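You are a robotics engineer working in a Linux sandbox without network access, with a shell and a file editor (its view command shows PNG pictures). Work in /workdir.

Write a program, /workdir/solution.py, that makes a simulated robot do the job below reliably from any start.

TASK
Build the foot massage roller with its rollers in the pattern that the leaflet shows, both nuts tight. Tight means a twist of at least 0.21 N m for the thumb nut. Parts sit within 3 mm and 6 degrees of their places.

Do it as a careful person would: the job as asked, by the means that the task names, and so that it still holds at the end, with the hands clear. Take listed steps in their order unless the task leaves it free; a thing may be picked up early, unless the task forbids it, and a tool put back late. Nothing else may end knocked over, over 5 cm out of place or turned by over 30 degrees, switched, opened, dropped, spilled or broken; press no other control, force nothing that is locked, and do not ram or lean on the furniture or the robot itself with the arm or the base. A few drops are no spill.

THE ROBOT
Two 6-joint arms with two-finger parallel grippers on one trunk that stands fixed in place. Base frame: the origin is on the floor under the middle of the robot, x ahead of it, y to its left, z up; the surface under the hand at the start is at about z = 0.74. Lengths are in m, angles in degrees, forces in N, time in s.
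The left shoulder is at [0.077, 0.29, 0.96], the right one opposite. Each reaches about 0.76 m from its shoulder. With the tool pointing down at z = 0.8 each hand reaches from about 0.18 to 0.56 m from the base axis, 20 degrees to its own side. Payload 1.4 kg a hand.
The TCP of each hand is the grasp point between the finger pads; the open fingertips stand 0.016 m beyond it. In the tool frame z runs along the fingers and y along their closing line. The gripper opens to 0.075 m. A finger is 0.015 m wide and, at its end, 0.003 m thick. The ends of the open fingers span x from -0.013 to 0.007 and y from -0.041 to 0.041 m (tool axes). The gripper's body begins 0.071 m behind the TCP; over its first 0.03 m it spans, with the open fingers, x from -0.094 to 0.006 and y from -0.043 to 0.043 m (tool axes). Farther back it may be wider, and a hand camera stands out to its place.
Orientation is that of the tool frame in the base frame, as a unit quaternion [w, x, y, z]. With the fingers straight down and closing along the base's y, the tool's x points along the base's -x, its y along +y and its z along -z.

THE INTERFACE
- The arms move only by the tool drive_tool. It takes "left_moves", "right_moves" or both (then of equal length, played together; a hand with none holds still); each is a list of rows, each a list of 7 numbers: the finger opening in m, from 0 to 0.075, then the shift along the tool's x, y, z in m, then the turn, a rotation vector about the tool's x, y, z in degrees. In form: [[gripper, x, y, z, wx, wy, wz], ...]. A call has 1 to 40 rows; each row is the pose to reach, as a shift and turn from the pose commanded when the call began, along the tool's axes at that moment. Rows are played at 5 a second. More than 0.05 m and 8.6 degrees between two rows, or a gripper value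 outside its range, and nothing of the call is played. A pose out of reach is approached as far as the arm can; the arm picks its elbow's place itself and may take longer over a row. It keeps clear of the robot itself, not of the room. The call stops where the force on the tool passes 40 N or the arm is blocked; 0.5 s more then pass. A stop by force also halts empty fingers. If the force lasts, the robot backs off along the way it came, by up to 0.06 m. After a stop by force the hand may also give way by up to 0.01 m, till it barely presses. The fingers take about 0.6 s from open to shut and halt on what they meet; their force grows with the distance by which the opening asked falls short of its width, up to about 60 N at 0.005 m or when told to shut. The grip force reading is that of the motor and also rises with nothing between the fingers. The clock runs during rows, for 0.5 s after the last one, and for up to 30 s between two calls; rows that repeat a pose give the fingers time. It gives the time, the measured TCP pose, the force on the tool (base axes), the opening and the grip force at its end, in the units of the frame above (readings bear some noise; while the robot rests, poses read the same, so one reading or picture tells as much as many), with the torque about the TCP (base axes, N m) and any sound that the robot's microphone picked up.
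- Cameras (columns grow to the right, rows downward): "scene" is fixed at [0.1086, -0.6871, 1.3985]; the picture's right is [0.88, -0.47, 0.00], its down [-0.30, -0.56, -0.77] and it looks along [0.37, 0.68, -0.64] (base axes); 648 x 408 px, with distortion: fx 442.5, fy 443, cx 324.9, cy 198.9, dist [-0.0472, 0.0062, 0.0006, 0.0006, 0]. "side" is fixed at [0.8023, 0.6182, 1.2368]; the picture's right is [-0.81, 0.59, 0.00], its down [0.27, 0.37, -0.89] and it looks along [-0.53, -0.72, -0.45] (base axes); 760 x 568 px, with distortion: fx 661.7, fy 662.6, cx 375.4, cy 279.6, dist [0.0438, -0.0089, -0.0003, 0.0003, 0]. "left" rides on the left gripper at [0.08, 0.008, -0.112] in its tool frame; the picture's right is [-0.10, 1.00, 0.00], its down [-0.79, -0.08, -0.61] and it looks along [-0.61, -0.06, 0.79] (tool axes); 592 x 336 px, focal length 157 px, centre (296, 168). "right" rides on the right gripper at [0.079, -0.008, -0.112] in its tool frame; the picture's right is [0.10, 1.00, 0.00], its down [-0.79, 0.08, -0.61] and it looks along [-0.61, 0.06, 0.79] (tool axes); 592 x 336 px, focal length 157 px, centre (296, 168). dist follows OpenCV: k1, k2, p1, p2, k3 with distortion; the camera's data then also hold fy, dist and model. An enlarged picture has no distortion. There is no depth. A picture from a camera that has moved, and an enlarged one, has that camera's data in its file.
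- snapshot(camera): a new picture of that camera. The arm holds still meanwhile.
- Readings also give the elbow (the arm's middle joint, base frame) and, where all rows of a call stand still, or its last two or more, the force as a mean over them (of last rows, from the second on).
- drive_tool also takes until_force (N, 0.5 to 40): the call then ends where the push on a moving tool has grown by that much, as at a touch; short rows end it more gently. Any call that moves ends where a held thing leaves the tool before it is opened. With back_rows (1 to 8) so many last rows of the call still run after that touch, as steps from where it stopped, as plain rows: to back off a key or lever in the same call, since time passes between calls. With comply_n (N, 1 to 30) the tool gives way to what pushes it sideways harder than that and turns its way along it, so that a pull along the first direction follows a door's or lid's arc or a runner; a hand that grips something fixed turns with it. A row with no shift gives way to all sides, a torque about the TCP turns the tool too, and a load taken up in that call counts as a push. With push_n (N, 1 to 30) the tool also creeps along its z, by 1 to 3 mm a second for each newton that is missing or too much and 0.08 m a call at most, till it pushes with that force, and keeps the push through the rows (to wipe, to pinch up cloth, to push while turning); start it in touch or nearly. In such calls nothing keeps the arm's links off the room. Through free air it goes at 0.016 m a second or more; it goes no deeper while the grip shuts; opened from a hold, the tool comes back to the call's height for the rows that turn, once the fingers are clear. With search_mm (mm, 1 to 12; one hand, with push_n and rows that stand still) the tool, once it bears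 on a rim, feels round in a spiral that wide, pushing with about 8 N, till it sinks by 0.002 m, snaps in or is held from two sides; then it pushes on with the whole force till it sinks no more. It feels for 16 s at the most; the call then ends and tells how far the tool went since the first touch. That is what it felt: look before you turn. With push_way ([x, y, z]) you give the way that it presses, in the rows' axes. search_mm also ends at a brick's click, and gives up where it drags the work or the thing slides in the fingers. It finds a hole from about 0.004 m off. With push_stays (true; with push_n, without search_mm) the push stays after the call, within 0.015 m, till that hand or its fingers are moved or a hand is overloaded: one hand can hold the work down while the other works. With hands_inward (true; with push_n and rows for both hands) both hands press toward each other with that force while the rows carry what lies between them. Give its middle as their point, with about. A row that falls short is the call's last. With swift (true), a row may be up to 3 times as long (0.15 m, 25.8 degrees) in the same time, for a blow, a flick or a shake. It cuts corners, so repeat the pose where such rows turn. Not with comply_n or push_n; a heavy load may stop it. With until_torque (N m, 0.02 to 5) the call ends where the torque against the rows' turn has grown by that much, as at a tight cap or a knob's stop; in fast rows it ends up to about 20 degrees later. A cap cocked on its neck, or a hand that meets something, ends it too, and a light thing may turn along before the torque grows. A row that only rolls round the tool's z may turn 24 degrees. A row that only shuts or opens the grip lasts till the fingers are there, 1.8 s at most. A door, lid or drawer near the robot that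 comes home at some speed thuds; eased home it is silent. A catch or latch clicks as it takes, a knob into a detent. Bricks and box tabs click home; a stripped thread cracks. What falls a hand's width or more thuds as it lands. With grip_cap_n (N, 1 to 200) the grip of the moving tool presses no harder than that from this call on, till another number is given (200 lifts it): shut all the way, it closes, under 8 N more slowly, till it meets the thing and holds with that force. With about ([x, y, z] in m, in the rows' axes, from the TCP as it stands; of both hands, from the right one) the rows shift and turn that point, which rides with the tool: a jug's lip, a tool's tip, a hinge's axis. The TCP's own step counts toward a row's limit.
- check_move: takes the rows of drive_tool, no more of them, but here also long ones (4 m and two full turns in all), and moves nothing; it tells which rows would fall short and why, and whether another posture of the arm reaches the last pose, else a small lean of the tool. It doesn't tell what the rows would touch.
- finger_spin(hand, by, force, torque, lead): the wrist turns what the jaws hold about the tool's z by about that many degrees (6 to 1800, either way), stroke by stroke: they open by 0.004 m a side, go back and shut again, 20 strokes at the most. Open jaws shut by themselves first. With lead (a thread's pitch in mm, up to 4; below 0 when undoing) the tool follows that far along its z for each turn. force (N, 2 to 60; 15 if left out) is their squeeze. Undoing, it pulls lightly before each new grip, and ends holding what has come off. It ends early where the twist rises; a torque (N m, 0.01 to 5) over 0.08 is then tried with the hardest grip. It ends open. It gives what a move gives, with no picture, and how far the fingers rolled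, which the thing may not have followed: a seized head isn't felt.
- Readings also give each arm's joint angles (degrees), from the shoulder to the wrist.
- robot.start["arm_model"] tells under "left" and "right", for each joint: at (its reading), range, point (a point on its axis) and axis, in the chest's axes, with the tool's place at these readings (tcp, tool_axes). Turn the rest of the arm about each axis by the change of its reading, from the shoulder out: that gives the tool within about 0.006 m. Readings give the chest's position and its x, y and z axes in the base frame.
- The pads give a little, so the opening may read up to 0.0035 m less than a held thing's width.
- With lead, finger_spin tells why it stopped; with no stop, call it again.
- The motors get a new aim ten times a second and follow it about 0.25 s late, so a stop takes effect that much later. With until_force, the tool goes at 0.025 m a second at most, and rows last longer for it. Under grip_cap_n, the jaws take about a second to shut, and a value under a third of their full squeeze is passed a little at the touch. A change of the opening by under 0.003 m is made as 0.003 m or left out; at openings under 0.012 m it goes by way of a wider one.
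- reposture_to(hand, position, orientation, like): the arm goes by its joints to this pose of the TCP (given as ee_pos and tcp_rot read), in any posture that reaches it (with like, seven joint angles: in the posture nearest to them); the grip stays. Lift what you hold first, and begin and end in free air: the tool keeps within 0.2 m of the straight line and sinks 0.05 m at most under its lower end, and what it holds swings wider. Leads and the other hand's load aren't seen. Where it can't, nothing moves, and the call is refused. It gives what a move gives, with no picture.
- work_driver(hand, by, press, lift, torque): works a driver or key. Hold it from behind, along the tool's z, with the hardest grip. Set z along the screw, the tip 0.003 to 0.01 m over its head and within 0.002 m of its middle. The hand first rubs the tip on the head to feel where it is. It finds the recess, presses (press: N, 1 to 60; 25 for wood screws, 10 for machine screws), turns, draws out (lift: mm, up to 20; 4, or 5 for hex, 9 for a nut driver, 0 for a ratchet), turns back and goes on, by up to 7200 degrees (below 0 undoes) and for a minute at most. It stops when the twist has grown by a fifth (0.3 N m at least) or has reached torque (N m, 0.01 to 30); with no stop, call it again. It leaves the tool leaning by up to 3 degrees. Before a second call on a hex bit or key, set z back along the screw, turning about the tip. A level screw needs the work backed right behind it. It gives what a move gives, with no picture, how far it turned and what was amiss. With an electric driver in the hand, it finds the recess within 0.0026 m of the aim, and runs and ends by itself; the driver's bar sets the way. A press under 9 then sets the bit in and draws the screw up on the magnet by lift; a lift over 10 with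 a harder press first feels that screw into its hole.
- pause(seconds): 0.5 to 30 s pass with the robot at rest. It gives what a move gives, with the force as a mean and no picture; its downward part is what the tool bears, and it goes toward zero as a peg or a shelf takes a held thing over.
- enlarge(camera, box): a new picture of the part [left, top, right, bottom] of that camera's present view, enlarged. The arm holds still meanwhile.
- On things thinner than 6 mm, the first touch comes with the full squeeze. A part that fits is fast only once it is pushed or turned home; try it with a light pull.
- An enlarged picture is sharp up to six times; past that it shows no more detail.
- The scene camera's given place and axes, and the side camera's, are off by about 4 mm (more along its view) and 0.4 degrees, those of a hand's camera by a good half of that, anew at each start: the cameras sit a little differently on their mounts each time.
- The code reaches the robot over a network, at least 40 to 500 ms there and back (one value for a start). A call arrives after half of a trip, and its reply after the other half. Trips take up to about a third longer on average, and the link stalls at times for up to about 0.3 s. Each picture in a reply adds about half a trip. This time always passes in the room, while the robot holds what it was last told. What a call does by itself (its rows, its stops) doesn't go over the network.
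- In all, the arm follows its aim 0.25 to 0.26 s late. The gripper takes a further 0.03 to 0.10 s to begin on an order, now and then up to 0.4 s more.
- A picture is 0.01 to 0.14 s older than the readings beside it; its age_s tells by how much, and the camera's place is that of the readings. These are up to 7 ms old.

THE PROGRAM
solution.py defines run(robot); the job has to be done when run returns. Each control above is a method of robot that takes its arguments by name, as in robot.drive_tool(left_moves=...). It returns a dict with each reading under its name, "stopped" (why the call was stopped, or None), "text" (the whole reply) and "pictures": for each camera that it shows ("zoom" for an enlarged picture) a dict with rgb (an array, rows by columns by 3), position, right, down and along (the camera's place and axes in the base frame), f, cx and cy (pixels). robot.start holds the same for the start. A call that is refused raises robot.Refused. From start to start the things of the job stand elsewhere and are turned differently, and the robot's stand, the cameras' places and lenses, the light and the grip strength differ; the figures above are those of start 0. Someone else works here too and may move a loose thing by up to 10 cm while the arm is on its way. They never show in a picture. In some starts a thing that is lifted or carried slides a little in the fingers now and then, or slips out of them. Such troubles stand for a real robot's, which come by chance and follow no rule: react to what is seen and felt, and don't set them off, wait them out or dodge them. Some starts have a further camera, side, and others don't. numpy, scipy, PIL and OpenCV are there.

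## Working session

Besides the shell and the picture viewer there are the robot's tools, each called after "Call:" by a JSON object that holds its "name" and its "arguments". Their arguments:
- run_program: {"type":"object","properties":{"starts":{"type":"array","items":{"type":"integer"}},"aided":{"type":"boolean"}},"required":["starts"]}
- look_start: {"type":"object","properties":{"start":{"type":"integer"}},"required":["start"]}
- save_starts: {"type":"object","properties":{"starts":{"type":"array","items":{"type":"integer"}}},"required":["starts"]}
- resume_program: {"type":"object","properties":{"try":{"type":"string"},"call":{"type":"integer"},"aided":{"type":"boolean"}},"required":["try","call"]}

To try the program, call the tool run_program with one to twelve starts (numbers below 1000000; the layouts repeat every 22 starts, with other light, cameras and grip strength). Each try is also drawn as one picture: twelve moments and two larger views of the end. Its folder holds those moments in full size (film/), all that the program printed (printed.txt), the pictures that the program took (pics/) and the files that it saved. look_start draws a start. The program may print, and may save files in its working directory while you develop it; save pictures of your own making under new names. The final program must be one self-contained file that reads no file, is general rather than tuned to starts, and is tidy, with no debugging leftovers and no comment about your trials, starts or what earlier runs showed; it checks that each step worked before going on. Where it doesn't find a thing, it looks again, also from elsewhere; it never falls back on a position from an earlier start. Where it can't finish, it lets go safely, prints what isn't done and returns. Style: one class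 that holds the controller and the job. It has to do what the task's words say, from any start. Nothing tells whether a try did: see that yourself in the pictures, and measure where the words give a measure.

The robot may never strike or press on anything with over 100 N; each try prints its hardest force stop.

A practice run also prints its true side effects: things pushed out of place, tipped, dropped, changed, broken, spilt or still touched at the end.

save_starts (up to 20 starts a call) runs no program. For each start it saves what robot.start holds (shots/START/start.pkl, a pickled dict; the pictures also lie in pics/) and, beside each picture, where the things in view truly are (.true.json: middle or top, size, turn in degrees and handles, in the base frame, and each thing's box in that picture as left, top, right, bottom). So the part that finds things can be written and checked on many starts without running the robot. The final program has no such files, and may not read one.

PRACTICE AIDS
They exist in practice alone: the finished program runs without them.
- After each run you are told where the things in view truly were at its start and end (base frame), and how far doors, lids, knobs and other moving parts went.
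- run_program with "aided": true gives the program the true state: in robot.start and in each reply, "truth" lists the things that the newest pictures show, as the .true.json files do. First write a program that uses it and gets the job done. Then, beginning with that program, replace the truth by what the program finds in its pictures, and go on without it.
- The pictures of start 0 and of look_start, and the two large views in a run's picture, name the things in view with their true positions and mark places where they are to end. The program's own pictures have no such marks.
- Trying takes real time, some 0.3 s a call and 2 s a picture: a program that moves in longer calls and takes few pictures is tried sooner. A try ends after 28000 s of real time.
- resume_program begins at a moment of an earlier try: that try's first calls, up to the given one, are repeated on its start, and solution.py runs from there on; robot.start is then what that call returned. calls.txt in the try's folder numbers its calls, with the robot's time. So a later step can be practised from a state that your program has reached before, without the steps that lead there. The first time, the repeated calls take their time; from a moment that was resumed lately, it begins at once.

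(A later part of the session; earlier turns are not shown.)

```bash
cd /workdir && cat src/d_control.py src/e_job.py
```

```text
# ---------------------------------------------------------------------------- the robot

# How far each joint trails its command for friction, and its torque per radian of lag.
FRICTION = np.radians([0.25, 0.9, 0.6, 0.55, 0.55, 0.45])
STIFFNESS = np.array([80, 80, 80, 10, 10, 10])
AHEAD_BOX = [148, 0, 444, 168]
FINGER_BOX = [222, 120, 370, 204]
GOOD_MATCH = 0.62
BERTH = 0.035
SLACK = 0.01
ATTEMPTS = 6
NUT_GAP = 0.044
FIRST_STROKE = 90

# Twists in N m as the wrist reads them, which includes up to 0.1 of its own friction.
RUNNING_TWIST = 0.2
ENOUGH_TWIST = 0.36
AMPLE_TWIST = 0.46
ASSEMBLY = box_corners((-0.03, 0.03), (-0.11, 0.11), (-0.02, 0.14))

# Where the left hand looks from, as x and y from the frame, and yaw; the right one mirrors it.
LOOKOUTS = ((-0.02, 0.02, -15), (-0.06, 0.1, -60), (-0.12, 0.06, 0), (-0.14, 0.2, 20),
            (-0.12, 0.33, -15), (-0.02, 0.33, 0), (0.05, 0.25, -10), (0.03, 0.1, 10))


class Setback(Exception):
    """A step did not work out."""


class RollerBuilder:
    """Drives the arms, keeps track of the kit and assembles it."""

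    def __init__(self, robot):
        self.robot = robot
        self.reading = robot.start
        self.lenses = {name: picture(data) for name, data in robot.start["pictures"].items()}
        self.stands = {}
        for name in sorted(self.lenses.keys() - SIDE.keys()):
            p, R = stated_pose(robot.start["pictures"][name])
            self.stands[name] = Record(p=p, R=R, cov=spread(0.012, 0.8))
        self.arms = {hand: Record(hand=hand, command=self.joints(hand), aim=self.joints(hand),
                                  gap=MAX_GAP, errors=0 * ERROR_SIGMA, cov=np.diag(ERROR_SIGMA ** 2),
                                  friction=0.8 * FRICTION, mount=None, looked_from=np.zeros(6),
                                  lead=np.zeros(6), held=None, grip=None, taken=None)
                     for hand in SIDE}
        self.table = body("table", TABLE_Z * Z)
        self.furniture = [self.table, body("plate", (0.04, 0, 0.821)), body("mast", (-0.05, 0, 1.3))]
        self.frame = self.board = self.rack = None
        self.fixture, self.loose, self.seats = [], [], []
        self.sweeps = 0

    # ------------------------------------------------------------------------ readings

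    def read_pose(self, hand):
        w, *xyz = self.reading[hand + "_tcp_rot"]
        return np.array(self.reading[hand + "_ee_pos"]), Rotation.from_quat([*xyz, w]).as_matrix()

    def joints(self, hand):
        """The joint angles that agree best with both their own readings and the tool's."""
        side = SIDE[hand]
        joints = np.radians(np.delete(self.reading[hand + "_joint angles"], 2) - [0, 0, 90, 90, 90, 0])
        joints *= [-side, 1, 1, 1, side, side]
        slope = jacobian(hand, joints)
        doubt = slope @ slope.T + np.diag([0.01, 0.01, 0.01, 2, 2, 2])
        return joints + slope.T @ np.linalg.solve(doubt, difference(self.read_pose(hand), forward(hand, joints)))

    def tool(self, arm):
        """Where the tool is."""
        return true_pose(arm.hand, self.joints(arm.hand), arm.errors)

    def aimed(self, arm):
        """Where the tool is meant to be."""
        return true_pose(arm.hand, arm.aim, arm.errors)

    def opening(self, arm):
        return self.reading[arm.hand + "_finger_gap"]

    def other(self, arm):
        return next(other for other in self.arms.values() if other is not arm)

    def limb(self, arm, links=True, joints=None):
        """The solids of a hand and its arm, as they stand unless joint angles are given."""
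        joints = self.joints(arm.hand) if joints is None else joints
        hand = moved_planes(gripper_shape(round(self.opening(arm) * 1000))[0],
                            true_pose(arm.hand, joints, arm.errors))
        return np.r_[hand, arm_solids(arm.hand, joints, arm.errors)] if links else hand

    def everything(self, *but):
        parts = [*self.loose, *(seat.part for seat in self.seats), *(arm.held for arm in self.arms.values())]
        return [thing for thing in self.furniture + self.fixture + parts if thing and thing not in but]

    def obstacles(self, arm, work, *but):
        """The solids that a hand has to avoid at a place of work, with a berth for the idle arm."""
        idle = self.other(arm)
        return np.r_[solids(self.everything(*but)),
                     self.limb(idle, joints=self.aside(idle, work)) - [0, 0, 0, BERTH]]

    # ------------------------------------------------------------------------ moving

    def play(self, arm, path, **options):
        """Commands one set of joint angles after another; tells if an option stopped that.

        Where a call stops, the robot takes the pose reached as its command; where it falls
        short, only that pose's turn.
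        """
        path = [joints for ends in zip([arm.command, *path], path)
                for joints in joint_path(arm.hand, ends, 0.045, 8.2)]
        for first in range(0, len(path), 40):
            chunk = path[first:first + 40]
            back = invert(forward(arm.hand, arm.command))
            moves = [compose(back, forward(arm.hand, joints)) for joints in chunk]
            rows = [np.r_[arm.gap, p, np.degrees(rotvec(R))].tolist() for p, R in moves]
            try:
                self.reading = self.robot.drive_tool(**{arm.hand + "_moves": rows}, **options)
            except self.robot.Refused as refusal:
                raise Setback(f"a move of the {arm.hand} arm was refused: {refusal}") from None
            if arm.held:
                arm.held.p, arm.held.R = compose(self.tool(arm), arm.grip)
            arm.command, stopped = chunk[-1], self.reading["stopped"]
            if stopped:
                arm.command = arm.aim = self.joints(arm.hand)
                if not options:
                    raise Setback(f"a move was {stopped}")
                return True
            if "out of reach" in self.reading["text"]:
                arm.command = inverse(arm.hand, forward(arm.hand, arm.command)[0], self.read_pose(arm.hand)[1])
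                if np.abs(arm.command - self.joints(arm.hand)).max() > math.radians(12):
                    arm.command = self.joints(arm.hand)
                    raise Setback(f"a place is out of the {arm.hand} hand's reach")
        return False

    def follow(self, arm, poses, effort=0.0, **options):
        """Takes the tool through the poses, each joint's command leading by its friction."""
        path = np.array([joints_for(arm.hand, pose, arm.errors) for pose in (*poses, poses[-1])])
        leads = [np.zeros(6)]
        for change in np.diff([self.joints(arm.hand), *path], axis=0):
            leads.append(np.clip(leads[-1] + change / 0.0015, -1, 1))
        arm.aim, arm.lead = path[-1], leads[-1]
        return self.play(arm, path + arm.friction * leads[1:] + effort, **options)

    def glide(self, arm, pose, speed=0.05, free=True):
        """Moves in a straight line. Through free air, that also teaches how far the joints trail."""
        p, R = self.tool(arm)
        way = difference(pose, (p, R))
        shares = np.linspace(0, 1, 2 + int(max(norm(way[:3]) / (0.2 * speed), norm(way[3:]) / 0.1)))
        self.follow(arm, [(p + s * way[:3], rotation(s * way[3:]) @ R) for s in shares[1:]])
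        if free:
            short = (arm.aim - self.joints(arm.hand)) * (np.abs(arm.lead) == 1)
            limit = 0.02 if len(shares) == 2 else 0.005
            arm.command = arm.command - 0.3 * np.clip(short, -limit, limit)
            arm.friction = np.clip(arm.friction + 0.1 * short * arm.lead, 0.4 * FRICTION, 1.3 * FRICTION)

    def effort(self, arm, point, force):
        """How far the joints' commands have to lead to exert a force at a point."""
        wrench = np.r_[force, np.cross(point - self.tool(arm)[0], force)]
        return jacobian(arm.hand, self.joints(arm.hand)).T @ wrench / STIFFNESS

    def relax(self, arm):
        """Makes the pose reached the command, by an upward pull that stops at the least force."""
        self.play(arm, [arm.command + self.effort(arm, self.tool(arm)[0], 5 * Z)] * 2, until_force=0.5)

    def route(self, arm, goal):
        """The lowest way to the goal that keeps the hand and its load clear of everything."""
        planes = np.r_[solids(self.everything(arm.held)), self.limb(self.other(arm)) - [0, 0, 0, 0.01]]
        points = gripper_shape(round(max(self.opening(arm), arm.gap) * 1000))[1]
        if arm.held:
            points = np.r_[points, arm.grip[0] + surface(arm.held.kind) @ arm.grip[1].T]
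        start = self.joints(arm.hand)
        ends = [forward(arm.hand, joints) for joints in (start, goal)]
        shape, options = patches(points), []
        for height in np.arange(min(p[2] for p, _ in ends), 1.15, 0.02):
            vias = [within_range(inverse(arm.hand, np.r_[p[:2], max(p[2], height)], R))
                    for p, R in ends]
            stations = [start, *vias, goal]
            poses = [true_pose(arm.hand, joints, arm.errors)
                     for joints in [start, *joint_path(arm.hand, stations, 0.015, 5)]]
            room = np.array([clearance(shape, pose, planes, BERTH) for pose in poses])
            places = np.array([p[:2] for p, _ in poses])
            need = np.minimum(*[room[k] - 0.003 + norm(places - places[k]) for k in (0, -1)])
            options.append((np.sum(np.maximum(np.minimum(need, BERTH) - room, 0) ** 3), stations))
            if not options[-1][0]:
                break
        return joint_path(arm.hand, min(options, key=lambda option: option[0])[1])

    def travel(self, arm, goal):
        """Moves to far joint angles; falling short with nothing in the way, it sets out anew."""
        for _ in range(3):
            self.play(arm, [*self.route(arm, goal), goal, goal])
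            if np.abs(self.joints(arm.hand) - goal).max() < math.radians(4):
                return
            if norm(self.reading[arm.hand + "_wrist_force"]) > 14:
                break
            arm.command = self.joints(arm.hand)
        raise Setback(f"the {arm.hand} arm fell short of its goal")

    def stance(self, arm, p, yaw, least_tilt):
        """Joint angles that put the hand at a place, tilted no more than their range demands."""
        for tilt in range(least_tilt, 90, 3):
            joints = joints_for(arm.hand, (np.array(p), attitude(yaw, tilt)), arm.errors)
            if joint_room(joints) > 5 and joints[2] > math.radians(-53):
                return joints
        raise Setback(f"a place is out of the {arm.hand} hand's reach")

    def aside(self, arm, *places):
        """The joint angles at which an idle arm keeps away from the places and watches the frame."""
        side = SIDE[arm.hand]
        y = max([min(side * self.frame.p[1] + 0.3, 0.37), *(min(side * p[1] + 0.22, 0.47) for p in places)])
        return self.stance(arm, (0.35, side * y, 1.0), side * np.interp(y, (0.37, 0.47), (-50, -30)), 45)

    def rest(self, arm, *places):
        goal = self.aside(arm, *places)
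        if np.abs(self.joints(arm.hand) - goal).max() > 0.15:
            self.travel(arm, goal)

    def reach(self, arm, goal):
        """Travels to joint angles; the other arm makes way for that, then comes near to watch."""
        ends = [forward(arm.hand, joints)[0] for joints in (self.joints(arm.hand), goal)]
        self.rest(self.other(arm), *ends)
        self.travel(arm, goal)
        self.rest(self.other(arm), ends[1])

    def hover(self, arm, pose, height):
        self.reach(arm, joints_for(arm.hand, raised(pose, height), arm.errors))

    # ------------------------------------------------------------------------ looking

    def enlarged(self, camera, box):
        return self.robot.enlarge(camera=camera, box=box)["pictures"]["zoom"]

    def view(self, camera, *regions, ahead=True):
        """New pictures by one camera: close-ups of the regions, and what is ahead of a hand."""
        arm = self.arms.get(camera)
        view = self.hand_view(arm, self.joints(camera)) if arm else Record(**vars(self.stands[camera]))
        boxes = [box_around(self.lenses[camera], view, points) for points in regions]
        boxes = [box for box in [AHEAD_BOX if arm and ahead else None, *boxes] if box]
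        taken = [self.enlarged(camera, box) for box in boxes]
        if arm and taken:
            read = compose(stated_pose(taken[-1]), invert(arm.mount))
            view = self.hand_view(arm, inverse(camera, *read))
        view.camera, view.pictures = camera, [picture(data) for data in taken]
        view.cov = view.prior = view.cov + spread(0.00015, 0.015)
        view.blockers = self.blockers(camera)
        return view

    def blockers(self, camera):
        return np.concatenate([self.limb(arm, hand != camera) for hand, arm in self.arms.items()])

    def hand_view(self, arm, joints):
        """Where a hand's camera is expected; as a joint moves, its play and warp change."""
        keep, moved = np.ones_like(ERROR_SIGMA), np.abs(joints - arm.looked_from)
        keep[PLAY], keep[WARP] = np.exp(-moved / 0.01), np.exp(-moved / 0.5)
        arm.looked_from, arm.errors = joints, arm.errors * keep
        arm.cov = arm.cov * np.outer(keep, keep) + np.diag((1 - keep ** 2) * ERROR_SIGMA ** 2)
        pose = camera_pose(arm.hand, joints, arm.errors, arm.mount)
        slope = np.array([difference(camera_pose(arm.hand, joints, arm.errors + nudge, arm.mount), pose)
                          for nudge in 1e-5 * np.eye(len(keep))]).T / 1e-5
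        return Record(p=pose[0], R=pose[1], cov=slope @ arm.cov @ slope.T, slope=slope)

    def learn(self, view):
        """Corrects a camera's stand or arm by where a fit has put its view."""
        arm = self.arms.get(view.camera)
        if not arm:
            self.stands[view.camera] = Record(p=view.p, R=view.R, cov=view.cov)
            return
        gain = arm.cov @ view.slope.T @ np.linalg.inv(view.prior)
        expected = camera_pose(arm.hand, arm.looked_from, arm.errors, arm.mount)
        arm.errors = arm.errors + gain @ difference((view.p, view.R), expected)
        arm.cov = arm.cov - gain @ (view.prior - view.cov) @ gain.T

    def matched(self, view, R, cov):
        """A copy of the view that has been fitted to the fixture, from these axes and this far off."""
        copy = Record(**{**vars(view), "R": R, "cov": cov})
        reach = 2 * math.sqrt(np.trace(cov[:3, :3]) + 0.1 * np.trace(cov[3:, 3:]))
        fit([copy], self.fixture, self.everything(), narrowing(np.clip(reach, 0.0015, 0.006)))
        copy.support = (sum(thing.seen * thing.support for thing in self.fixture)
                        / (sum(thing.seen for thing in self.fixture) + 10))
        return copy

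    def register(self, view):
        """The view fitted to the fixture, which teaches where its camera is, unless they do not match."""
        best = self.matched(view, view.R, view.cov)
        if 0 < best.support < GOOD_MATCH:
            turn = best_view_turn(view, self.fixture, view.p, 0.048, 0.008)
            rough = self.matched(view, turn @ view.R, spread(0.006, 1))
            other = self.matched(rough, rough.R, view.cov)
            if other.support > max(best.support + 0.1, GOOD_MATCH):
                best = other
        if best.support > SEEN:
            view = best
            self.learn(view)
        view.trusted, view.cov = view is best, None
        return view

    def find_fixture(self):
        """Finds the frame, with the board and the rack that belong to it, in the fixed cameras."""
        for cameras in 2 * [list(self.stands), *([camera] for camera in self.stands)]:
            start = np.array([0.47, 0, 0])
            self.fixture = [body("frame", start + BASE_TOP * Z), body("board", start + BOARD_Z * Z),
                            body("rack", start + [0.08, -0.222, BOARD_Z + 0.015])]
            self.frame, self.board, self.rack = self.fixture
            region = box_corners((0.25, 0.65), (-0.3, 0.3), (BOARD_Z, STUD_TOP))
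            views = [self.view(camera, region) for camera in cameras]
            seek(views, self.fixture, [], grid(0.18, 0.26, 0, step=0.012),
                 [rot_z(a) for a in np.radians(range(-15, 16, 3))], 0.012)
            if seek(views, self.fixture, [], grid(0.015, 0.015, 0, step=0.003),
                    [rot_z(a) for a in np.radians(np.arange(-3, 3.1, 0.5))], 0.005) > 0.25:
                return
        raise Setback("the base frame is not in view")

    def calibrate(self, arm):
        """Finds how the camera sits on the hand, then roughly how far the arm's readings are off."""
        data = self.enlarged(arm.hand, FINGER_BOX)
        arm.mount = p, R = compose(invert(self.read_pose(arm.hand)), stated_pose(data))
        view = Record(p=p, R=R, cov=spread(0.003, 0.25), pictures=[picture(data)], blockers=solids([]))
        tips = body("fingertips", np.zeros(3))
        seek([view], [tips], [], grid(0.006, 0.006, 0.009, step=0.001) @ R.T, [np.eye(3)], 0.001)
        view.p, tips.p = p - tips.p, np.zeros(3)
        fit([view], [tips], [], narrowing(0.0015))
        on_hand = slice(MOUNT.start, AIM.stop)
        arm.errors[on_hand] = difference((view.p, view.R), arm.mount)
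        arm.cov[on_hand, on_hand] = view.cov + spread(0.0004, 0)

        view = self.view(arm.hand)
        wrist = chain(arm.hand, arm.looked_from)[0][4]
        for span, step in ((0.15, 0.025), (0.03, 0.008)):
            turn = best_view_turn(view, self.fixture, wrist, span, step)
            view.p, view.R = wrist + turn @ (view.p - wrist), turn @ view.R
        return self.register(view)

    # ------------------------------------------------------------------------ planning

    def strain(self, arm, pose):
        """How awkward a tool pose is for an arm; endless if it is out of reach."""
        joints = inverse(arm.hand, pose[0] - arm.errors[ROOT], pose[1]) - arm.errors[OFFSET]
        room = joint_room(joints)
        return 10 / (min(room, 30) - 3) + 0.5 * np.sum(joints[4:] ** 2) if room > 5 else math.inf

    def holds(self, thing, lifts, turn=0, slack=SLACK):
        """The best way to hold a part where it is, for each hand and style of grasp.

        The hand comes down through the lifts; it has to get to the second and may stop short of
        any later one, at a cost. It must be able to turn round the part by so many degrees.
        Fingers that open by less than the usual slack may brush past things.
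        """
        best, gap = {}, 2 * thing.half[0] + slack
        shape = patches(gripper_shape(round(1000 * gap))[1])
        points = thing.p + surface(thing.kind)[::5] @ thing.R.T
        for arm in self.arms.values():
            across = 3 * max(SIDE[arm.hand] * (self.frame.p - thing.p)[1], 0)
            planes = self.obstacles(arm, thing.p, thing)
            planes[..., 3] += 0.7 * (SLACK - slack)
            options = [(max(self.strain(arm, raised(orbited(pose, thing.p, degrees), lifts[0]))
                            for degrees in {0, turn}), style, pose) for style, pose in grasps(thing)]
            for strain, style, pose in sorted(options, key=lambda option: option[0]):
                key, room = (arm.hand, style), 0.03
                for lift in lifts:
                    strain = max(strain, self.strain(arm, raised(pose, lift))) if strain < math.inf else strain
                    cost = strain + across + abs(style[0] - 25) / 50 + 100 * style[1] + 10 * style[2]
                    if cost + 0.006 / room >= (best[key].cost if key in best else math.inf):
                        break
                    room = clearance(shape, raised(pose, lift), planes, room)
                    if room < 0.002:
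                        break
                    if lift == lifts[0]:
                        eye = compose(raised(pose, lift), arm.mount)[0]
                        hidden = 1 - in_sight(eye, points, planes).mean()
                        continue
                    cost += 0.006 / room + lift / 0.025 + (4 if thing in self.loose else 1) * hidden
                    if key not in best or cost < best[key].cost:
                        best[key] = Record(arm=arm, style=style, pose=pose, lift=lift, gap=gap, cost=cost)
        return best
```

```bash
cd /workdir && sed -n 340,466p src/a_geometry.py
```

```text
    return np.array(found).reshape(-1, FACETS, 4)


def hull_planes(corners):
    planes = np.unique(ConvexHull(corners).equations.round(6), axis=0)
    return planes[np.arange(FACETS) % len(planes)]


def box_corners(*spans):
    return np.array(list(itertools.product(*spans)))


def around(thing, margin):
    """The corners of a box that holds a part."""
    corners = box_corners(*[(-half, half) for half in thing.half + margin])
    return thing.p + (SHAPES[thing.kind][0].at + corners) @ thing.R.T


def skin(corners, step):
    """Points all over the faces of a block whose corners are ordered as box_corners does."""
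    shares = box_corners(*[np.linspace(0, 1, 2 + int(norm(corners[7] - corners[7 - k]) / step))
                           for k in (4, 2, 1)])
    shares = shares[np.any(shares % 1 == 0, axis=1), None]
    return np.where(box_corners(*[(0, 1)] * 3), shares, 1 - shares).prod(2) @ corners


@lru_cache(maxsize=None)
def surface(kind):
    """Points all over a part, in its own axes."""
    part = SHAPES[kind][0]
    points = skin(box_corners(*[(-half, half) for half in part.half]), 0.007)
    core = np.clip(points, -part.half + [part.corner, part.corner, 0],
                   part.half - [part.corner, part.corner, 0])
    return core + unit(points - core) * np.minimum(norm(points - core), part.corner)[:, None]


@lru_cache(maxsize=None)
def gripper_shape(gap_mm):
    """The hand in tool axes: bounding planes of its convex pieces and points on their faces."""
    inner = gap_mm / 2000
    blocks = []
    for side, sections in itertools.product((-1, 1), zip(FINGER, FINGER[1:])):
        blocks.append(np.array([(x, side * y, z) for z, back, thick in sections
                                for x in (back, FINGER_FRONT) for y in (inner, inner + thick)]))
    wide = max(0.046, inner + 0.022)
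    blocks.append(box_corners((-0.094, 0.007), (-wide, wide), (-0.07, -0.058)))
    blocks.append(box_corners((-0.094, 0.006), (-0.046, 0.046), (-0.1, -0.07)))
    blocks.append(box_corners((-0.08, -0.01), (-0.034, 0.034), (-0.2, -0.1)))
    blocks.append(box_corners((0.07, 0.104), (-0.02, 0.02), (-0.14, -0.105)))
    return (np.array([hull_planes(corners) for corners in blocks]),
            np.concatenate([skin(corners, 0.007 if corners[:, 2].max() > -0.06 else 0.013)
                            for corners in blocks]))


def moved_planes(planes, pose):
    normals = planes[..., :3] @ pose[1].T
    return np.concatenate([normals, (planes[..., 3] - normals @ pose[0])[..., None]], axis=-1)


def arm_solids(hand, joints, errors):
    """The links from the root to the wrist, generously."""
    points = chain(hand, joints)[0] + errors[ROOT]
    cube = box_corners(*[(-0.05, 0.05)] * 3)
    ends = [points[0] - 0.08 * Z, *points[1:5]]
    return np.array([hull_planes(np.r_[a + cube, b + cube]) for a, b in zip(ends, ends[1:])])


def distances(points, planes):
    """Distance of each point from the nearest solid, up to 0.05; below zero inside one."""
    middle = points.mean(0)
    planes = planes[(planes @ np.r_[middle, 1]).max(1) < norm(points - middle).max() + 0.05]
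    least = np.full(len(points), 0.05)
    for solid in planes:
        least = np.minimum(least, (solid[:, :3] @ points.T + solid[:, 3:]).max(0))
    return least


def patches(points):
    """The points in 64 groups of neighbours, with each group's middle and radius."""
    order = cKDTree(points, leafsize=4).indices
    groups = points[order[np.linspace(0, len(order) - 1, 64 * (1 + len(order) // 64)).round().astype(int)]]
    groups = np.c_[groups, np.ones(len(groups))].reshape(64, -1, 4)
    middles = groups.mean(1)
    return groups.transpose(0, 2, 1), middles.T, norm(groups - middles[:, None]).max(1)


def clearance(shape, pose, planes, enough=0.03):
    """The least distance between the solids and patches that stand at a pose."""
    groups, middles, radii = shape
    planes = planes.transpose(1, 0, 2).reshape(-1, 4) @ np.r_[np.c_[pose[1], pose[0]], [[0, 0, 0, 1]]]
    rough = (planes @ middles).reshape(FACETS, -1, len(radii)).max(0)
    solid, group = np.nonzero(rough - radii < min(enough, (rough + radii).min()))
    near = planes.reshape(FACETS, -1, 4)[:, solid].transpose(1, 0, 2)
    return (near @ groups[group]).max(1).min(initial=enough)


def in_sight(eye, points, planes, graze=0.0012):
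    """Which points can be seen from the eye past the solids."""
    clear = np.ones(len(points), bool)
    if not len(points):
        return clear
    starts = planes @ np.r_[eye, 1] + graze
    corners = box_corners(*zip(points.min(0), points.max(0)))
    beside = (starts > 0) & (starts + (planes[..., :3] @ (corners - eye).T).min(2) > 0)
    rays = (points - eye).T
    for k in np.flatnonzero((starts.max(1) > 0) & ~beside.any(1)):
        start, front = starts[k, :, None], starts[k] > 0
        behind = np.flatnonzero((start[front] + planes[k, front, :3] @ rays).max(0) < 0)
        rate = planes[k, :, :3] @ rays[:, behind]
        enter = (start[front] / -rate[front]).max(0)
        leave = (-start[~front] / np.maximum(rate[~front], 1e-9)).min(0, initial=1)
        clear[behind[enter < leave]] = False
    return clear


# ---------------------------------------------------------------------------- grasps

# How far above a part's middle the fingertips end.
TIP_HEIGHTS = {"axle": 0.032, "rail": -0.004, "nut": -0.0035, **dict.fromkeys(ROLLERS, -0.006)}
DEPTHS = {"axle": (0.008, 0.016), "rail": (0.008,), "nut": (0.008,), **dict.fromkeys(ROLLERS, (0.008, 0.012))}


@lru_cache(maxsize=None)
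def pinch(kind, spin, tilt, depth=0.008, back=0.0):
    """The tool's pose in the axes of a part that it holds across its axis.

    That axis crosses the fingers at the tool z given by depth, unless they grip farther back.
```

```bash
cd /workdir && cat src/e_job.py src/f_survey.py src/g_hands.py
```

```text
    # ------------------------------------------------------------------------ planning

    def strain(self, arm, pose):
        """How awkward a tool pose is for an arm; endless if it is out of reach."""
        joints = inverse(arm.hand, pose[0] - arm.errors[ROOT], pose[1]) - arm.errors[OFFSET]
        room = joint_room(joints)
        return 10 / (min(room, 30) - 3) + 0.5 * np.sum(joints[4:] ** 2) if room > 5 else math.inf

    def holds(self, thing, lifts, turn=0, slack=SLACK):
        """The best way to hold a part where it is, for each hand and style of grasp.

        The hand comes down through the lifts; it has to get to the second and may stop short of
        any later one, at a cost. It must be able to turn round the part by so many degrees.
        Fingers that open by less than the usual slack may brush past things.
        """
        best, gap = {}, 2 * thing.half[0] + slack
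        shape = patches(gripper_shape(round(1000 * gap))[1])
        points = thing.p + surface(thing.kind)[::5] @ thing.R.T
        for arm in self.arms.values():
            across = 3 * max(SIDE[arm.hand] * (self.frame.p - thing.p)[1], 0)
            planes = self.obstacles(arm, thing.p, thing)
            planes[..., 3] += 0.7 * (SLACK - slack)
            options = [(max(self.strain(arm, raised(orbited(pose, thing.p, degrees), lifts[0]))
                            for degrees in {0, turn}), style, pose) for style, pose in grasps(thing)]
            for strain, style, pose in sorted(options, key=lambda option: option[0]):
                key, room = (arm.hand, style), 0.03
                for lift in lifts:
                    strain = max(strain, self.strain(arm, raised(pose, lift))) if strain < math.inf else strain
                    cost = strain + across + abs(style[0] - 25) / 50 + 100 * style[1] + 10 * style[2]
                    if cost + 0.006 / room >= (best[key].cost if key in best else math.inf):
                        break
                    room = clearance(shape, raised(pose, lift), planes, room)
                    if room < 0.002:
                        break
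                    if lift == lifts[0]:
                        eye = compose(raised(pose, lift), arm.mount)[0]
                        hidden = 1 - in_sight(eye, points, planes).mean()
                        continue
                    cost += 0.006 / room + lift / 0.025 + (4 if thing in self.loose else 1) * hidden
                    if key not in best or cost < best[key].cost:
                        best[key] = Record(arm=arm, style=style, pose=pose, lift=lift, gap=gap, cost=cost)
        return best

    # ------------------------------------------------------------------------ surveying

    def sweep(self):
        """Views of the whole work place, by the fixed cameras and, from new places, by both hands."""
        middle, views, swerve = self.frame.p, [], math.sin(2 * self.sweeps)
        self.sweeps += 1
        for arm in self.arms.values():
            side = SIDE[arm.hand]
            for k, (x, y, yaw) in enumerate(LOOKOUTS):
                p = middle + [x, side * y + 0.025 * swerve, 0.2]
                self.reach(arm, self.stance(arm, p, side * yaw + 12 * swerve, 20 * (k < 2)))
                views.append(self.register(self.view(arm.hand)) if arm.mount else self.calibrate(arm))
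            self.rest(arm)
        strips = [middle + box_corners((-0.22, 0.17), (y - 0.14, y + 0.14), (-0.03, 0.02))
                  for y in (-0.27, 0, 0.27)]
        fixed = [self.register(self.view(camera, *strips, middle + ASSEMBLY)) for camera in self.stands]
        return views + [view for view in fixed if view.trusted]

    def read_leaflet(self):
        """The pattern of rollers, once two looks at the leaflet agree on it."""
        patterns, foot = [], self.frame.p + [0.16, 0, 0]
        for arm, offset in itertools.product(self.arms.values(), (0.02, 0.05, 0.09, 0.14)):
            p = np.array([min(foot[0] - 0.22, 0.44), SIDE[arm.hand] * offset, 1.06])
            self.reach(arm, self.stance(arm, p, heading(foot + 0.07 * X - p), 53))
            view = self.view(arm.hand)
            leaflet = find_leaflet(view, self.board)
            if leaflet:
                foot = leaflet.p
                view = self.view(arm.hand, drawn_rollers(leaflet).reshape(-1, 3), ahead=False)
                pattern = read_pattern(view, leaflet, self.fixture)
                if pattern and pattern in patterns:
                    self.furniture.append(leaflet)
                    return pattern
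                patterns.append(pattern)
        raise Setback("the leaflet could not be read")

    def check_frame(self, views):
        frame = body("frame", *pose_of(self.frame))
        frame.cov = spread(0.0005, 0.1)
        fit(views, [frame], self.everything(self.frame), narrowing(0.0015))
        if frame.support < GOOD_MATCH:
            raise Setback("the base frame has left its place")

    def take_stock(self, views):
        """Checks that the loose parts are where they were and searches for the others."""
        wanted = [seat.kind for seat in self.seats if not seat.part]
        known = [body("axle", self.rack.p + self.rack.R @ [0, y, 0.047]) for y in RACK_SEATS]
        known += [thing for thing in self.loose if not is_racked(thing)]
        self.loose = []
        for thing in known:
            scenery = self.everything() + [other for other in known if other is not thing]
            if thing.kind in wanted and pin_down(views, thing, scenery, 0.001) > SEEN:
                wanted.remove(thing.kind)
                self.loose.append(thing)
        found = find_parts(views, wanted, self.board, self.everything(), self.board.p, (0.26, 0.48))
        self.loose += found
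        return len(found) == len(wanted)

    def prepare(self):
        """Finds the kit and lists its seats in the order of assembly."""
        self.find_fixture()
        views = self.sweep()
        axles = [self.seat("axle", y, AXLE_FOOT, BASE_TOP) for y in AXLE_SEATS]
        rollers = [self.seat(kind, y, BASE_TOP + layer * ROLLER_LENGTH, AXLE_TOP, axle)
                   for layer, kinds in enumerate(self.read_leaflet())
                   for kind, y, axle in zip(kinds, AXLE_SEATS, axles)]
        self.seats = [*axles, *rollers, self.seat("rail", 0, SHOULDER_Z, STUD_TOP),
                      *[self.seat("nut", y, RAIL_TOP, STUD_TOP) for y in STUD_SEATS]]
        self.furniture += find_cloth(views, self.board)
        if not self.take_stock(views):
            self.take_stock(self.sweep())

    def seat(self, kind, y, floor, peak, axle=None):
        """A place on the frame: the part rests on the floor and meets its counterpart at the peak."""
        p = self.frame.p + self.frame.R @ (y * Y)
        p[2] = floor + SHAPES[kind][0].half[2]
        return place(body(kind, p, self.frame.R), peak - floor, axle)

    # ------------------------------------------------------------------------ handling

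    def miss(self, arm, pose, points):
        """How far the points, which ride with the tool, are from where this pose would put them."""
        way = difference(self.tool(arm), pose)
        return max(*norm((way[:3] + np.cross(way[3:], points - pose[0])) * [1, 1, 0.3]), 0.04 * norm(way[3:]))

    def settle(self, arm, pose, points, tolerance=0.0012):
        """Moves to a pose and corrects till the points that ride with the tool are in place."""
        for correction in range(8):
            if self.miss(arm, pose, points) < tolerance:
                return
            self.glide(arm, pose)
            if correction and (self.tool(arm)[0] - pose[0])[2] > 0.01:
                self.relax(arm)
                self.glide(arm, raised(pose, HOVER))
                raise Setback(f"something is in the {arm.hand} hand's way")

    def squeeze(self, arm, gap):
        arm.gap = gap
        self.play(arm, [arm.command] * 2)

    def let_go(self, arm, gap):
        """Stops pushing, then opens the fingers."""
        self.play(arm, [self.joints(arm.hand)])
        self.squeeze(arm, gap)

    def choose(self, seat, things):
        """One of the things for the seat, how to take it and how to put it there, if one grasp does both."""
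        lifts = (seat.approach, *np.arange(0, seat.entry - 0.015 if seat.axle else 0.001, 0.012)[::-1])
        puts = self.holds(seat, lifts, -FIRST_STROKE * (seat.kind == "nut"))
        for slack in (SLACK, SLACK / 2):
            options = [(take.cost + puts[key].cost + thing.tried.count(key), key, thing, take)
                       for thing in things if thing.kind == seat.kind
                       for key, take in self.holds(thing, (HOVER, 0), slack=slack).items() if key in puts]
            if options:
                _, key, thing, take = min(options, key=lambda option: option[0])
                thing.tried.append(key)
                return thing, take, puts[key]
        return None

    def pick(self, thing, hold):
        arm, before = hold.arm, pose_of(thing)
        arm.gap = hold.gap
        self.hover(arm, hold.pose, HOVER)
        view = self.register(self.view(arm.hand, around(thing, 0.02)))
        racked = is_racked(thing)
        beside = [other for other in self.everything() if in_sight(view.p, thing.p[None], solids([other]))[0]]
        self.score = pin_down([view], thing, beside, 0.001 if racked else 0.006, 2)
        if self.score < SEEN:
            thing.p, thing.R = before
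            raise Setback(f"the {thing.kind} is no longer where it was")
        pose = compose(pose_of(thing), compose(invert(before), hold.pose))
        self.glide(arm, raised(pose, 0.7 * HOVER))
        self.settle(arm, pose, pose[0][None])
        grip = compose(invert(self.tool(arm)), pose_of(thing))
        self.squeeze(arm, 0)
        self.check_grip(arm, thing)
        arm.held, arm.grip = thing, (grip[0] * [1, 0, 1], grip[1])
        arm.taken = place(thing, 2 * self.rack.half[2] * racked), pose
        self.loose.remove(thing)
        self.glide(arm, raised(self.tool(arm), HOVER))

    def grips(self, arm, thing):
        return -0.005 < self.opening(arm) - 2 * thing.half[0] < 0.002

    def check_grip(self, arm, thing):
        if not self.grips(arm, thing):
            raise Setback(f"the {thing.kind} is not between the fingers")

    def inspect(self, seat):
        """Views of a seat from every camera that sees it, by which the axles' lean is measured."""
        region = seat.p * [1, 1, 0] + box_corners((-0.03, 0.03), np.array([-1, 1]) * (0.03 + seat.half[1]),
                                                  (BOARD_Z, 0.93))
        cameras = [camera for camera, stand in self.stands.items()
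                   if in_sight(stand.p, region, self.blockers(camera)).sum() > 3]
        views = [self.register(self.view(camera, region, ahead=False)) for camera in (*self.arms, *cameras)]
        views = [view for view in views if view.trusted or view.camera in self.arms]
        axles = [each for each in self.seats if each.kind == "axle" and each.part]
        for axle in axles:
            axle.part.p, axle.part.R = pose_of(axle)
            axle.part.cov = spread(0.0001, [0.9, 0.9, 0], lever=0.054 * Z)
        if axles:
            fit(views, [axle.part for axle in axles], self.everything(), narrowing(0.0025))
        return views

    def measure_grip(self, arm, views):
        """Finds how the held part sits between the fingers."""
        held, (p, R) = arm.held, self.tool(arm)
        self.check_grip(arm, held)
        seek(views, [held], self.everything(held), grid(0.01, 0.0015, 0.01, step=0.0015) @ R.T,
             [rotation(a * R[:, 1]) for a in np.radians(np.arange(-12, 13, 1.5))], 0.0015, 8)
        held.cov = spread(0.002, [2, 2, 2 * (held.kind == "rail")], held.R)
        fit(views, [held], self.everything(), narrowing(0.0018))
        arm.grip = compose(invert((p, R)), pose_of(held))

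    def tool_for(self, arm, seat, lift):
        """The tool pose that brings the held part in line with its seat, so far above it."""
        turn = np.eye(3)
        for k in (1, 2) if seat.kind == "rail" else (2,):
            axis = turn @ arm.held.R[:, k]
            turn = swing(axis * np.sign(axis @ seat.R[:, k]), seat.R[:, k]) @ turn
        return compose((seat.p + lift * seat.R[:, 2], turn @ arm.held.R), invert(arm.grip))

    def height(self, arm, seat):
        return (arm.held.p - seat.p) @ seat.R[:, 2]

    def line_up(self, arm, seat, exactly):
        """Brings the held part right over its seat, by what the cameras see of both.

        Unless it is to be done exactly, a small correction needs no further look.
        """
        lift = seat.entry + 0.004
        for _ in range(4):
            self.measure_grip(arm, self.inspect(seat))
            if seat.axle:
                p, R = pose_of(seat.axle.part)
                seat.p, seat.R = p + (seat.p - p)[2] * R[:, 2], R
            mouths = seat.p + np.array([(0, y, lift - seat.half[2])
                                        for y in (STUD_SEATS if seat.kind == "rail" else (0,))]) @ seat.R.T
            goal = self.tool_for(arm, seat, lift)
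            miss = self.miss(arm, goal, mouths)
            self.settle(arm, goal, mouths, 0.0007 if exactly else 0.0012)
            if miss < (0.0015 if exactly else 0.004):
                return

    def lower(self, arm, seat, lift):
        """Lowers the held part along its seat's axis; tells if it got that far.

        A blocked arm pushes aslant, so a part that catches is eased in by a plumb push.
        """
        p, R = self.tool(arm)
        self.glide(arm, (p + min(lift - self.height(arm, seat), 0) * seat.R[:, 2], R), 0.025, free=False)
        if self.height(arm, seat) > lift + 0.0035:
            push = self.joints(arm.hand) + self.effort(arm, arm.held.p - seat.half[2] * Z, -5 * Z)
            self.play(arm, [push] * 3 + [arm.command] * 2)
        return self.height(arm, seat) < lift + 0.0035

    def feel_in(self, arm, seat):
        """Works the held part round on what it has caught on, then sets it straight again."""
        self.play(arm, [self.joints(arm.hand) + self.effort(arm, arm.held.p, -2 * Z)] * 2)
        down = -Z @ self.read_pose(arm.hand)[1]
        if not self.play(arm, [arm.command] * 2, push_n=5, push_way=down.tolist(), search_mm=3):
            self.relax(arm)
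        self.measure_grip(arm, self.inspect(seat))
        self.glide(arm, self.tool_for(arm, seat, self.height(arm, seat)), free=False)

    def slide_in(self, arm, seat, lift):
        """Lowers the held part step by step; tells if it is far enough in to be let go.

        The rail, once it is on both studs, may still have to find the tips of the axles.
        """
        if all(self.lower(arm, seat, stop) for stop in [*np.arange(seat.entry - 0.009, lift, -0.025), lift]):
            return True
        self.measure_grip(arm, self.inspect(seat))
        for _ in range(2 if self.on_studs(arm, seat) else 0):
            self.feel_in(arm, seat)
            if self.lower(arm, seat, lift):
                return True
        return self.height(arm, seat) < (seat.entry - 0.014 if seat.axle else 0.004)

    def on_studs(self, arm, seat):
        return seat.kind == "rail" and self.height(arm, seat) < seat.entry - 0.007

    def insert(self, arm, seat, lift):
        """Works the held part into its seat, following an axle's lean, which it then takes out."""
        way_in = Record(**vars(seat))
        for attempt in range(8):
            self.line_up(arm, way_in, attempt > 0 or seat.kind in ("axle", "rail"))
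            if self.start_thread(arm, seat) if seat.kind == "nut" else self.slide_in(arm, way_in, lift):
                if seat.axle:
                    upright = self.tool_for(arm, seat, max(self.height(arm, seat), 0.002))
                    self.settle(arm, upright, arm.held.p[None], 0.0008)
                return
            stuck = self.on_studs(arm, seat)
            self.glide(arm, self.tool_for(arm, way_in, seat.entry + 0.008), 0.025, free=False)
            if stuck:
                break
        raise Setback(f"the {seat.kind} does not go into its place")

    def release(self, arm, retreat):
        thing, arm.held = arm.held, None
        self.let_go(arm, 2 * thing.half[0] + 0.008)
        self.glide(arm, raised(self.tool(arm), retreat), 0.1)

    def deliver(self, arm, seat, pose, lift=0.0):
        """Leaves the held part in a seat or on a bare spot, where the tool has it at about this pose."""
        self.hover(arm, pose, seat.approach)
        if seat.entry:
            self.insert(arm, seat, lift)
        else:
            self.register(self.view(arm.hand))
            for clear in (0.012, 0.001):
                self.glide(arm, raised(self.tool(arm), clear + (seat.p - arm.held.p)[2]), free=False)
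            self.loose.append(body(seat.kind, np.r_[arm.held.p[:2], seat.p[2]], seat.R))
        self.release(arm, seat.approach - (arm.held.p - seat.p)[2])

    def bring(self, seats):
        """Brings a part to the first of the seats that a grasp allows; tells if there was one."""
        for seat in seats:
            choice = self.choose(seat, self.loose)
            if choice:
                thing, take, put = choice
                self.pick(thing, take)
                self.deliver(put.arm, seat, put.pose, put.lift)
                return True
        return False

    def stopovers(self, seat):
        """Bare spots on the board from which one grasp would bring a part to the seat."""
        planes = solids(self.everything(self.board, self.table))
        places = self.board.p + (grid(0.1, 0.25, 0, step=0.05) - 0.02 * X) @ self.board.R.T
        standing = [self.frame.R] if seat.kind != "axle" else []
        lying = [rot_z(a) @ rot_y(math.pi / 2) for a in (0, 0.8, -0.8, 1.6) if seat.kind != "rail"]
        parts = [thing for thing in self.loose if thing.kind == seat.kind]
        for thing, R in itertools.product(parts[:1], standing + lying):
            bare = [p for p in resting(self.board, seat.kind, places, R)
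                    if distances(p + surface(seat.kind) @ R.T, planes).min() > 0.025]
            for p in sorted(bare, key=lambda p: 2 * p[0] + norm(p - thing.p))[:6]:
                spot = place(body(seat.kind, p, R), 0)
                if self.choose(seat, [spot]):
                    yield spot

    # ------------------------------------------------------------------------ screwing

    def start_thread(self, arm, seat):
        """Sets the held nut on its stud and gives it a first turn; tells if it took."""
        self.lower(arm, seat, seat.entry - 0.008)
        start = self.tool_for(arm, seat, self.height(arm, seat))
        self.follow(arm, [orbited(start, seat.p, -degrees) for degrees in range(6, FIRST_STROKE, 6)],
                    self.effort(arm, arm.held.p, -3 * Z), until_torque=RUNNING_TWIST)
        self.measure_grip(arm, self.inspect(seat))
        return self.height(arm, seat) < seat.entry - 0.001 and norm((arm.held.p - seat.p)[:2]) < 0.0025

    def plan_stroke(self, seat):
        """The hand that turns the nut farthest in one go, and its poses for that, clockwise."""
        shape, options = patches(gripper_shape(round(NUT_GAP * 1000))[1]), []
        for arm, tilt in itertools.product(self.arms.values(), (20, 30, 40)):
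            planes = self.obstacles(arm, seat.p, seat.part)
            poses = [compose(raised(pose_of(seat), 0.001), pinch("nut", yaw, tilt)) for yaw in range(160, -161, -8)]
            free = [self.strain(arm, raised(pose, seat.approach)) < math.inf
                    and clearance(shape, pose, planes) > 0.003 for pose in poses]
            for is_free, run in itertools.groupby(zip(free, poses), key=lambda entry: entry[0]):
                stroke = [pose for _, pose in run]
                spare = max(len(stroke) - 22, 0) // 2
                options.append((is_free * len(stroke), arm, stroke[spare:spare + 22]))
        length, arm, stroke = max(options, key=lambda option: option[0])
        if length < 7:
            raise Setback("there is no room to turn the nut")
        return arm, stroke

    def twist(self, arm, seat, degrees):
        """Turns a resisting nut on in small steps, by so many degrees at most; tells the twist felt."""
        start, most = self.tool(arm), 0.0
        for step in range(3, degrees, 3):
            self.follow(arm, [orbited(start, seat.p, -step)])
            most = max(most, self.reading[arm.hand + "_wrist_torque"][2])
            if most > AMPLE_TWIST:
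                break
        return most

    def tighten(self, seat):
        """Runs a started nut down, stroke by stroke, till it is tight on the rail."""
        arm, stroke = self.plan_stroke(seat)
        arm.gap, at = NUT_GAP, len(stroke) // 2
        self.hover(arm, stroke[at], seat.approach)
        self.confirm(seat)
        self.glide(arm, raised(stroke[at], (seat.part.p - seat.p)[2]))
        for _ in range(600 // len(stroke)):
            lift = (seat.part.p - seat.p)[2]
            poses = [raised(pose, lift) for pose in stroke]
            self.follow(arm, poses[at::-1])
            self.settle(arm, poses[0], poses[0][0][None], 0.0015)
            self.squeeze(arm, 0)
            self.check_grip(arm, seat)
            press = self.effort(arm, seat.part.p, -3 * Z * (lift > seat.entry - 0.004))
            resisted = self.follow(arm, poses[1:], press, until_torque=RUNNING_TWIST)
            at = np.argmin([norm(difference(pose, self.tool(arm))[3:]) for pose in poses])
            felt = self.twist(arm, seat, min(8 * int(len(poses) - at), 45)) if resisted else 0
            self.let_go(arm, NUT_GAP)
            self.confirm(seat)
            if felt > ENOUGH_TWIST and (seat.part.p - seat.p)[2] < 0.0015:
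                self.glide(arm, raised(self.tool(arm), seat.approach))
                return
        raise Setback("the nut does not run down its stud")

    # ------------------------------------------------------------------------ the job

    def look_for_part(self, seat, views):
        """Notes whether a part sits in the seat; a nut may sit anywhere on its stud."""
        seat.part, thing = None, body(seat.kind, seat.p, seat.R)
        scenery = self.everything()
        shifts = (np.arange(0, seat.entry, 0.001)[:, None] * Z if seat.kind == "nut"
                  else grid(0.002, 0.002, 0, step=0.001))
        seek(views, [thing], scenery, shifts, [np.eye(3)], 0.0015)
        thing.cov = spread(0.001, [1, 1, seat.kind == "rail"])
        fit(views, [thing], scenery, narrowing(0.002))
        thing.cov = None
        self.score = certainty(views, thing, solids([]))
        self.found = thing
        off = (thing.p - seat.p) * [1, 1, seat.kind != "nut"]
        if self.score > SEEN and norm(off) < (0.0045 if seat.axle else 0.0025):
            seat.part = thing

    def confirm(self, seat):
        self.look_for_part(seat, self.inspect(seat))
        if not seat.part:
            raise Setback(f"the {seat.kind} is not seen in its place")

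    def free_hands(self):
        """Puts back what a hand holds, opens the fingers and withdraws the arms."""
        for arm in sorted(self.arms.values(), key=lambda arm: self.tool(arm)[0][2]):
            if arm.held and self.grips(arm, arm.held):
                self.deliver(arm, *arm.taken)
            arm.held = None
            if not arm.gap:
                self.let_go(arm, min(self.opening(arm) + 0.012, MAX_GAP))
            self.rest(arm)

    def reseat_rollers(self, views):
        """Fits those top rollers anew that hold their axle too far aslant for the rail."""
        for seat in [seat for seat in self.seats if seat.axle][-len(AXLE_SEATS):]:
            self.look_for_part(seat, views)
            if seat.part and norm((seat.part.p - seat.p)[:2]) > 0.0015:
                self.loose.append(seat.part)
                seat.part = None
                self.mount(seat)

    def mount(self, seat):
        """Fills a seat; after a setback, it first surveys everything anew."""
        for attempt in range(ATTEMPTS):
            try:
                if attempt:
                    self.free_hands()
                    views = self.sweep()
                    self.check_frame(views)
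                    self.look_for_part(seat, views)
                    self.take_stock(views)
                    if seat.kind == "rail" and not seat.part:
                        self.reseat_rollers(views)
                if not seat.part:
                    if not (self.bring([seat]) or self.bring(self.stopovers(seat)) and self.bring([seat])):
                        raise Setback(f"no {seat.kind} can be brought to its place")
                    self.confirm(seat)
                if seat.kind == "nut":
                    self.tighten(seat)
                return
            except Setback as setback:
                self.report(setback)
        raise Setback(f"{ATTEMPTS} attempts with the {seat.kind} have failed")

    def report(self, setback):
        print(f"Setback: {setback}.")

    def withdraw(self):
        for _ in range(3):
            try:
                return self.free_hands()
            except Setback as setback:
                self.report(setback)
        print("The hands could not be withdrawn; what they hold is let go where it is.")
        for arm in self.arms.values():
            if arm.held:
                with suppress(Setback):
                    self.glide(arm, raised(self.tool(arm), -0.008), 0.025, free=False)
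                    self.release(arm, HOVER)

    def build(self):
        done = 0
        try:
            self.prepare()
            for seat in self.seats:
                self.mount(seat)
                done += 1
            print("The massage roller is built and both nuts are tight.")
        except Setback as setback:
            undone = ", ".join(seat.kind for seat in self.seats[done:]) or "everything"
            print(f"Giving up, as {setback}. Not fitted: {undone}.")
        self.withdraw()


def run(robot):
    RollerBuilder(robot).build()
```

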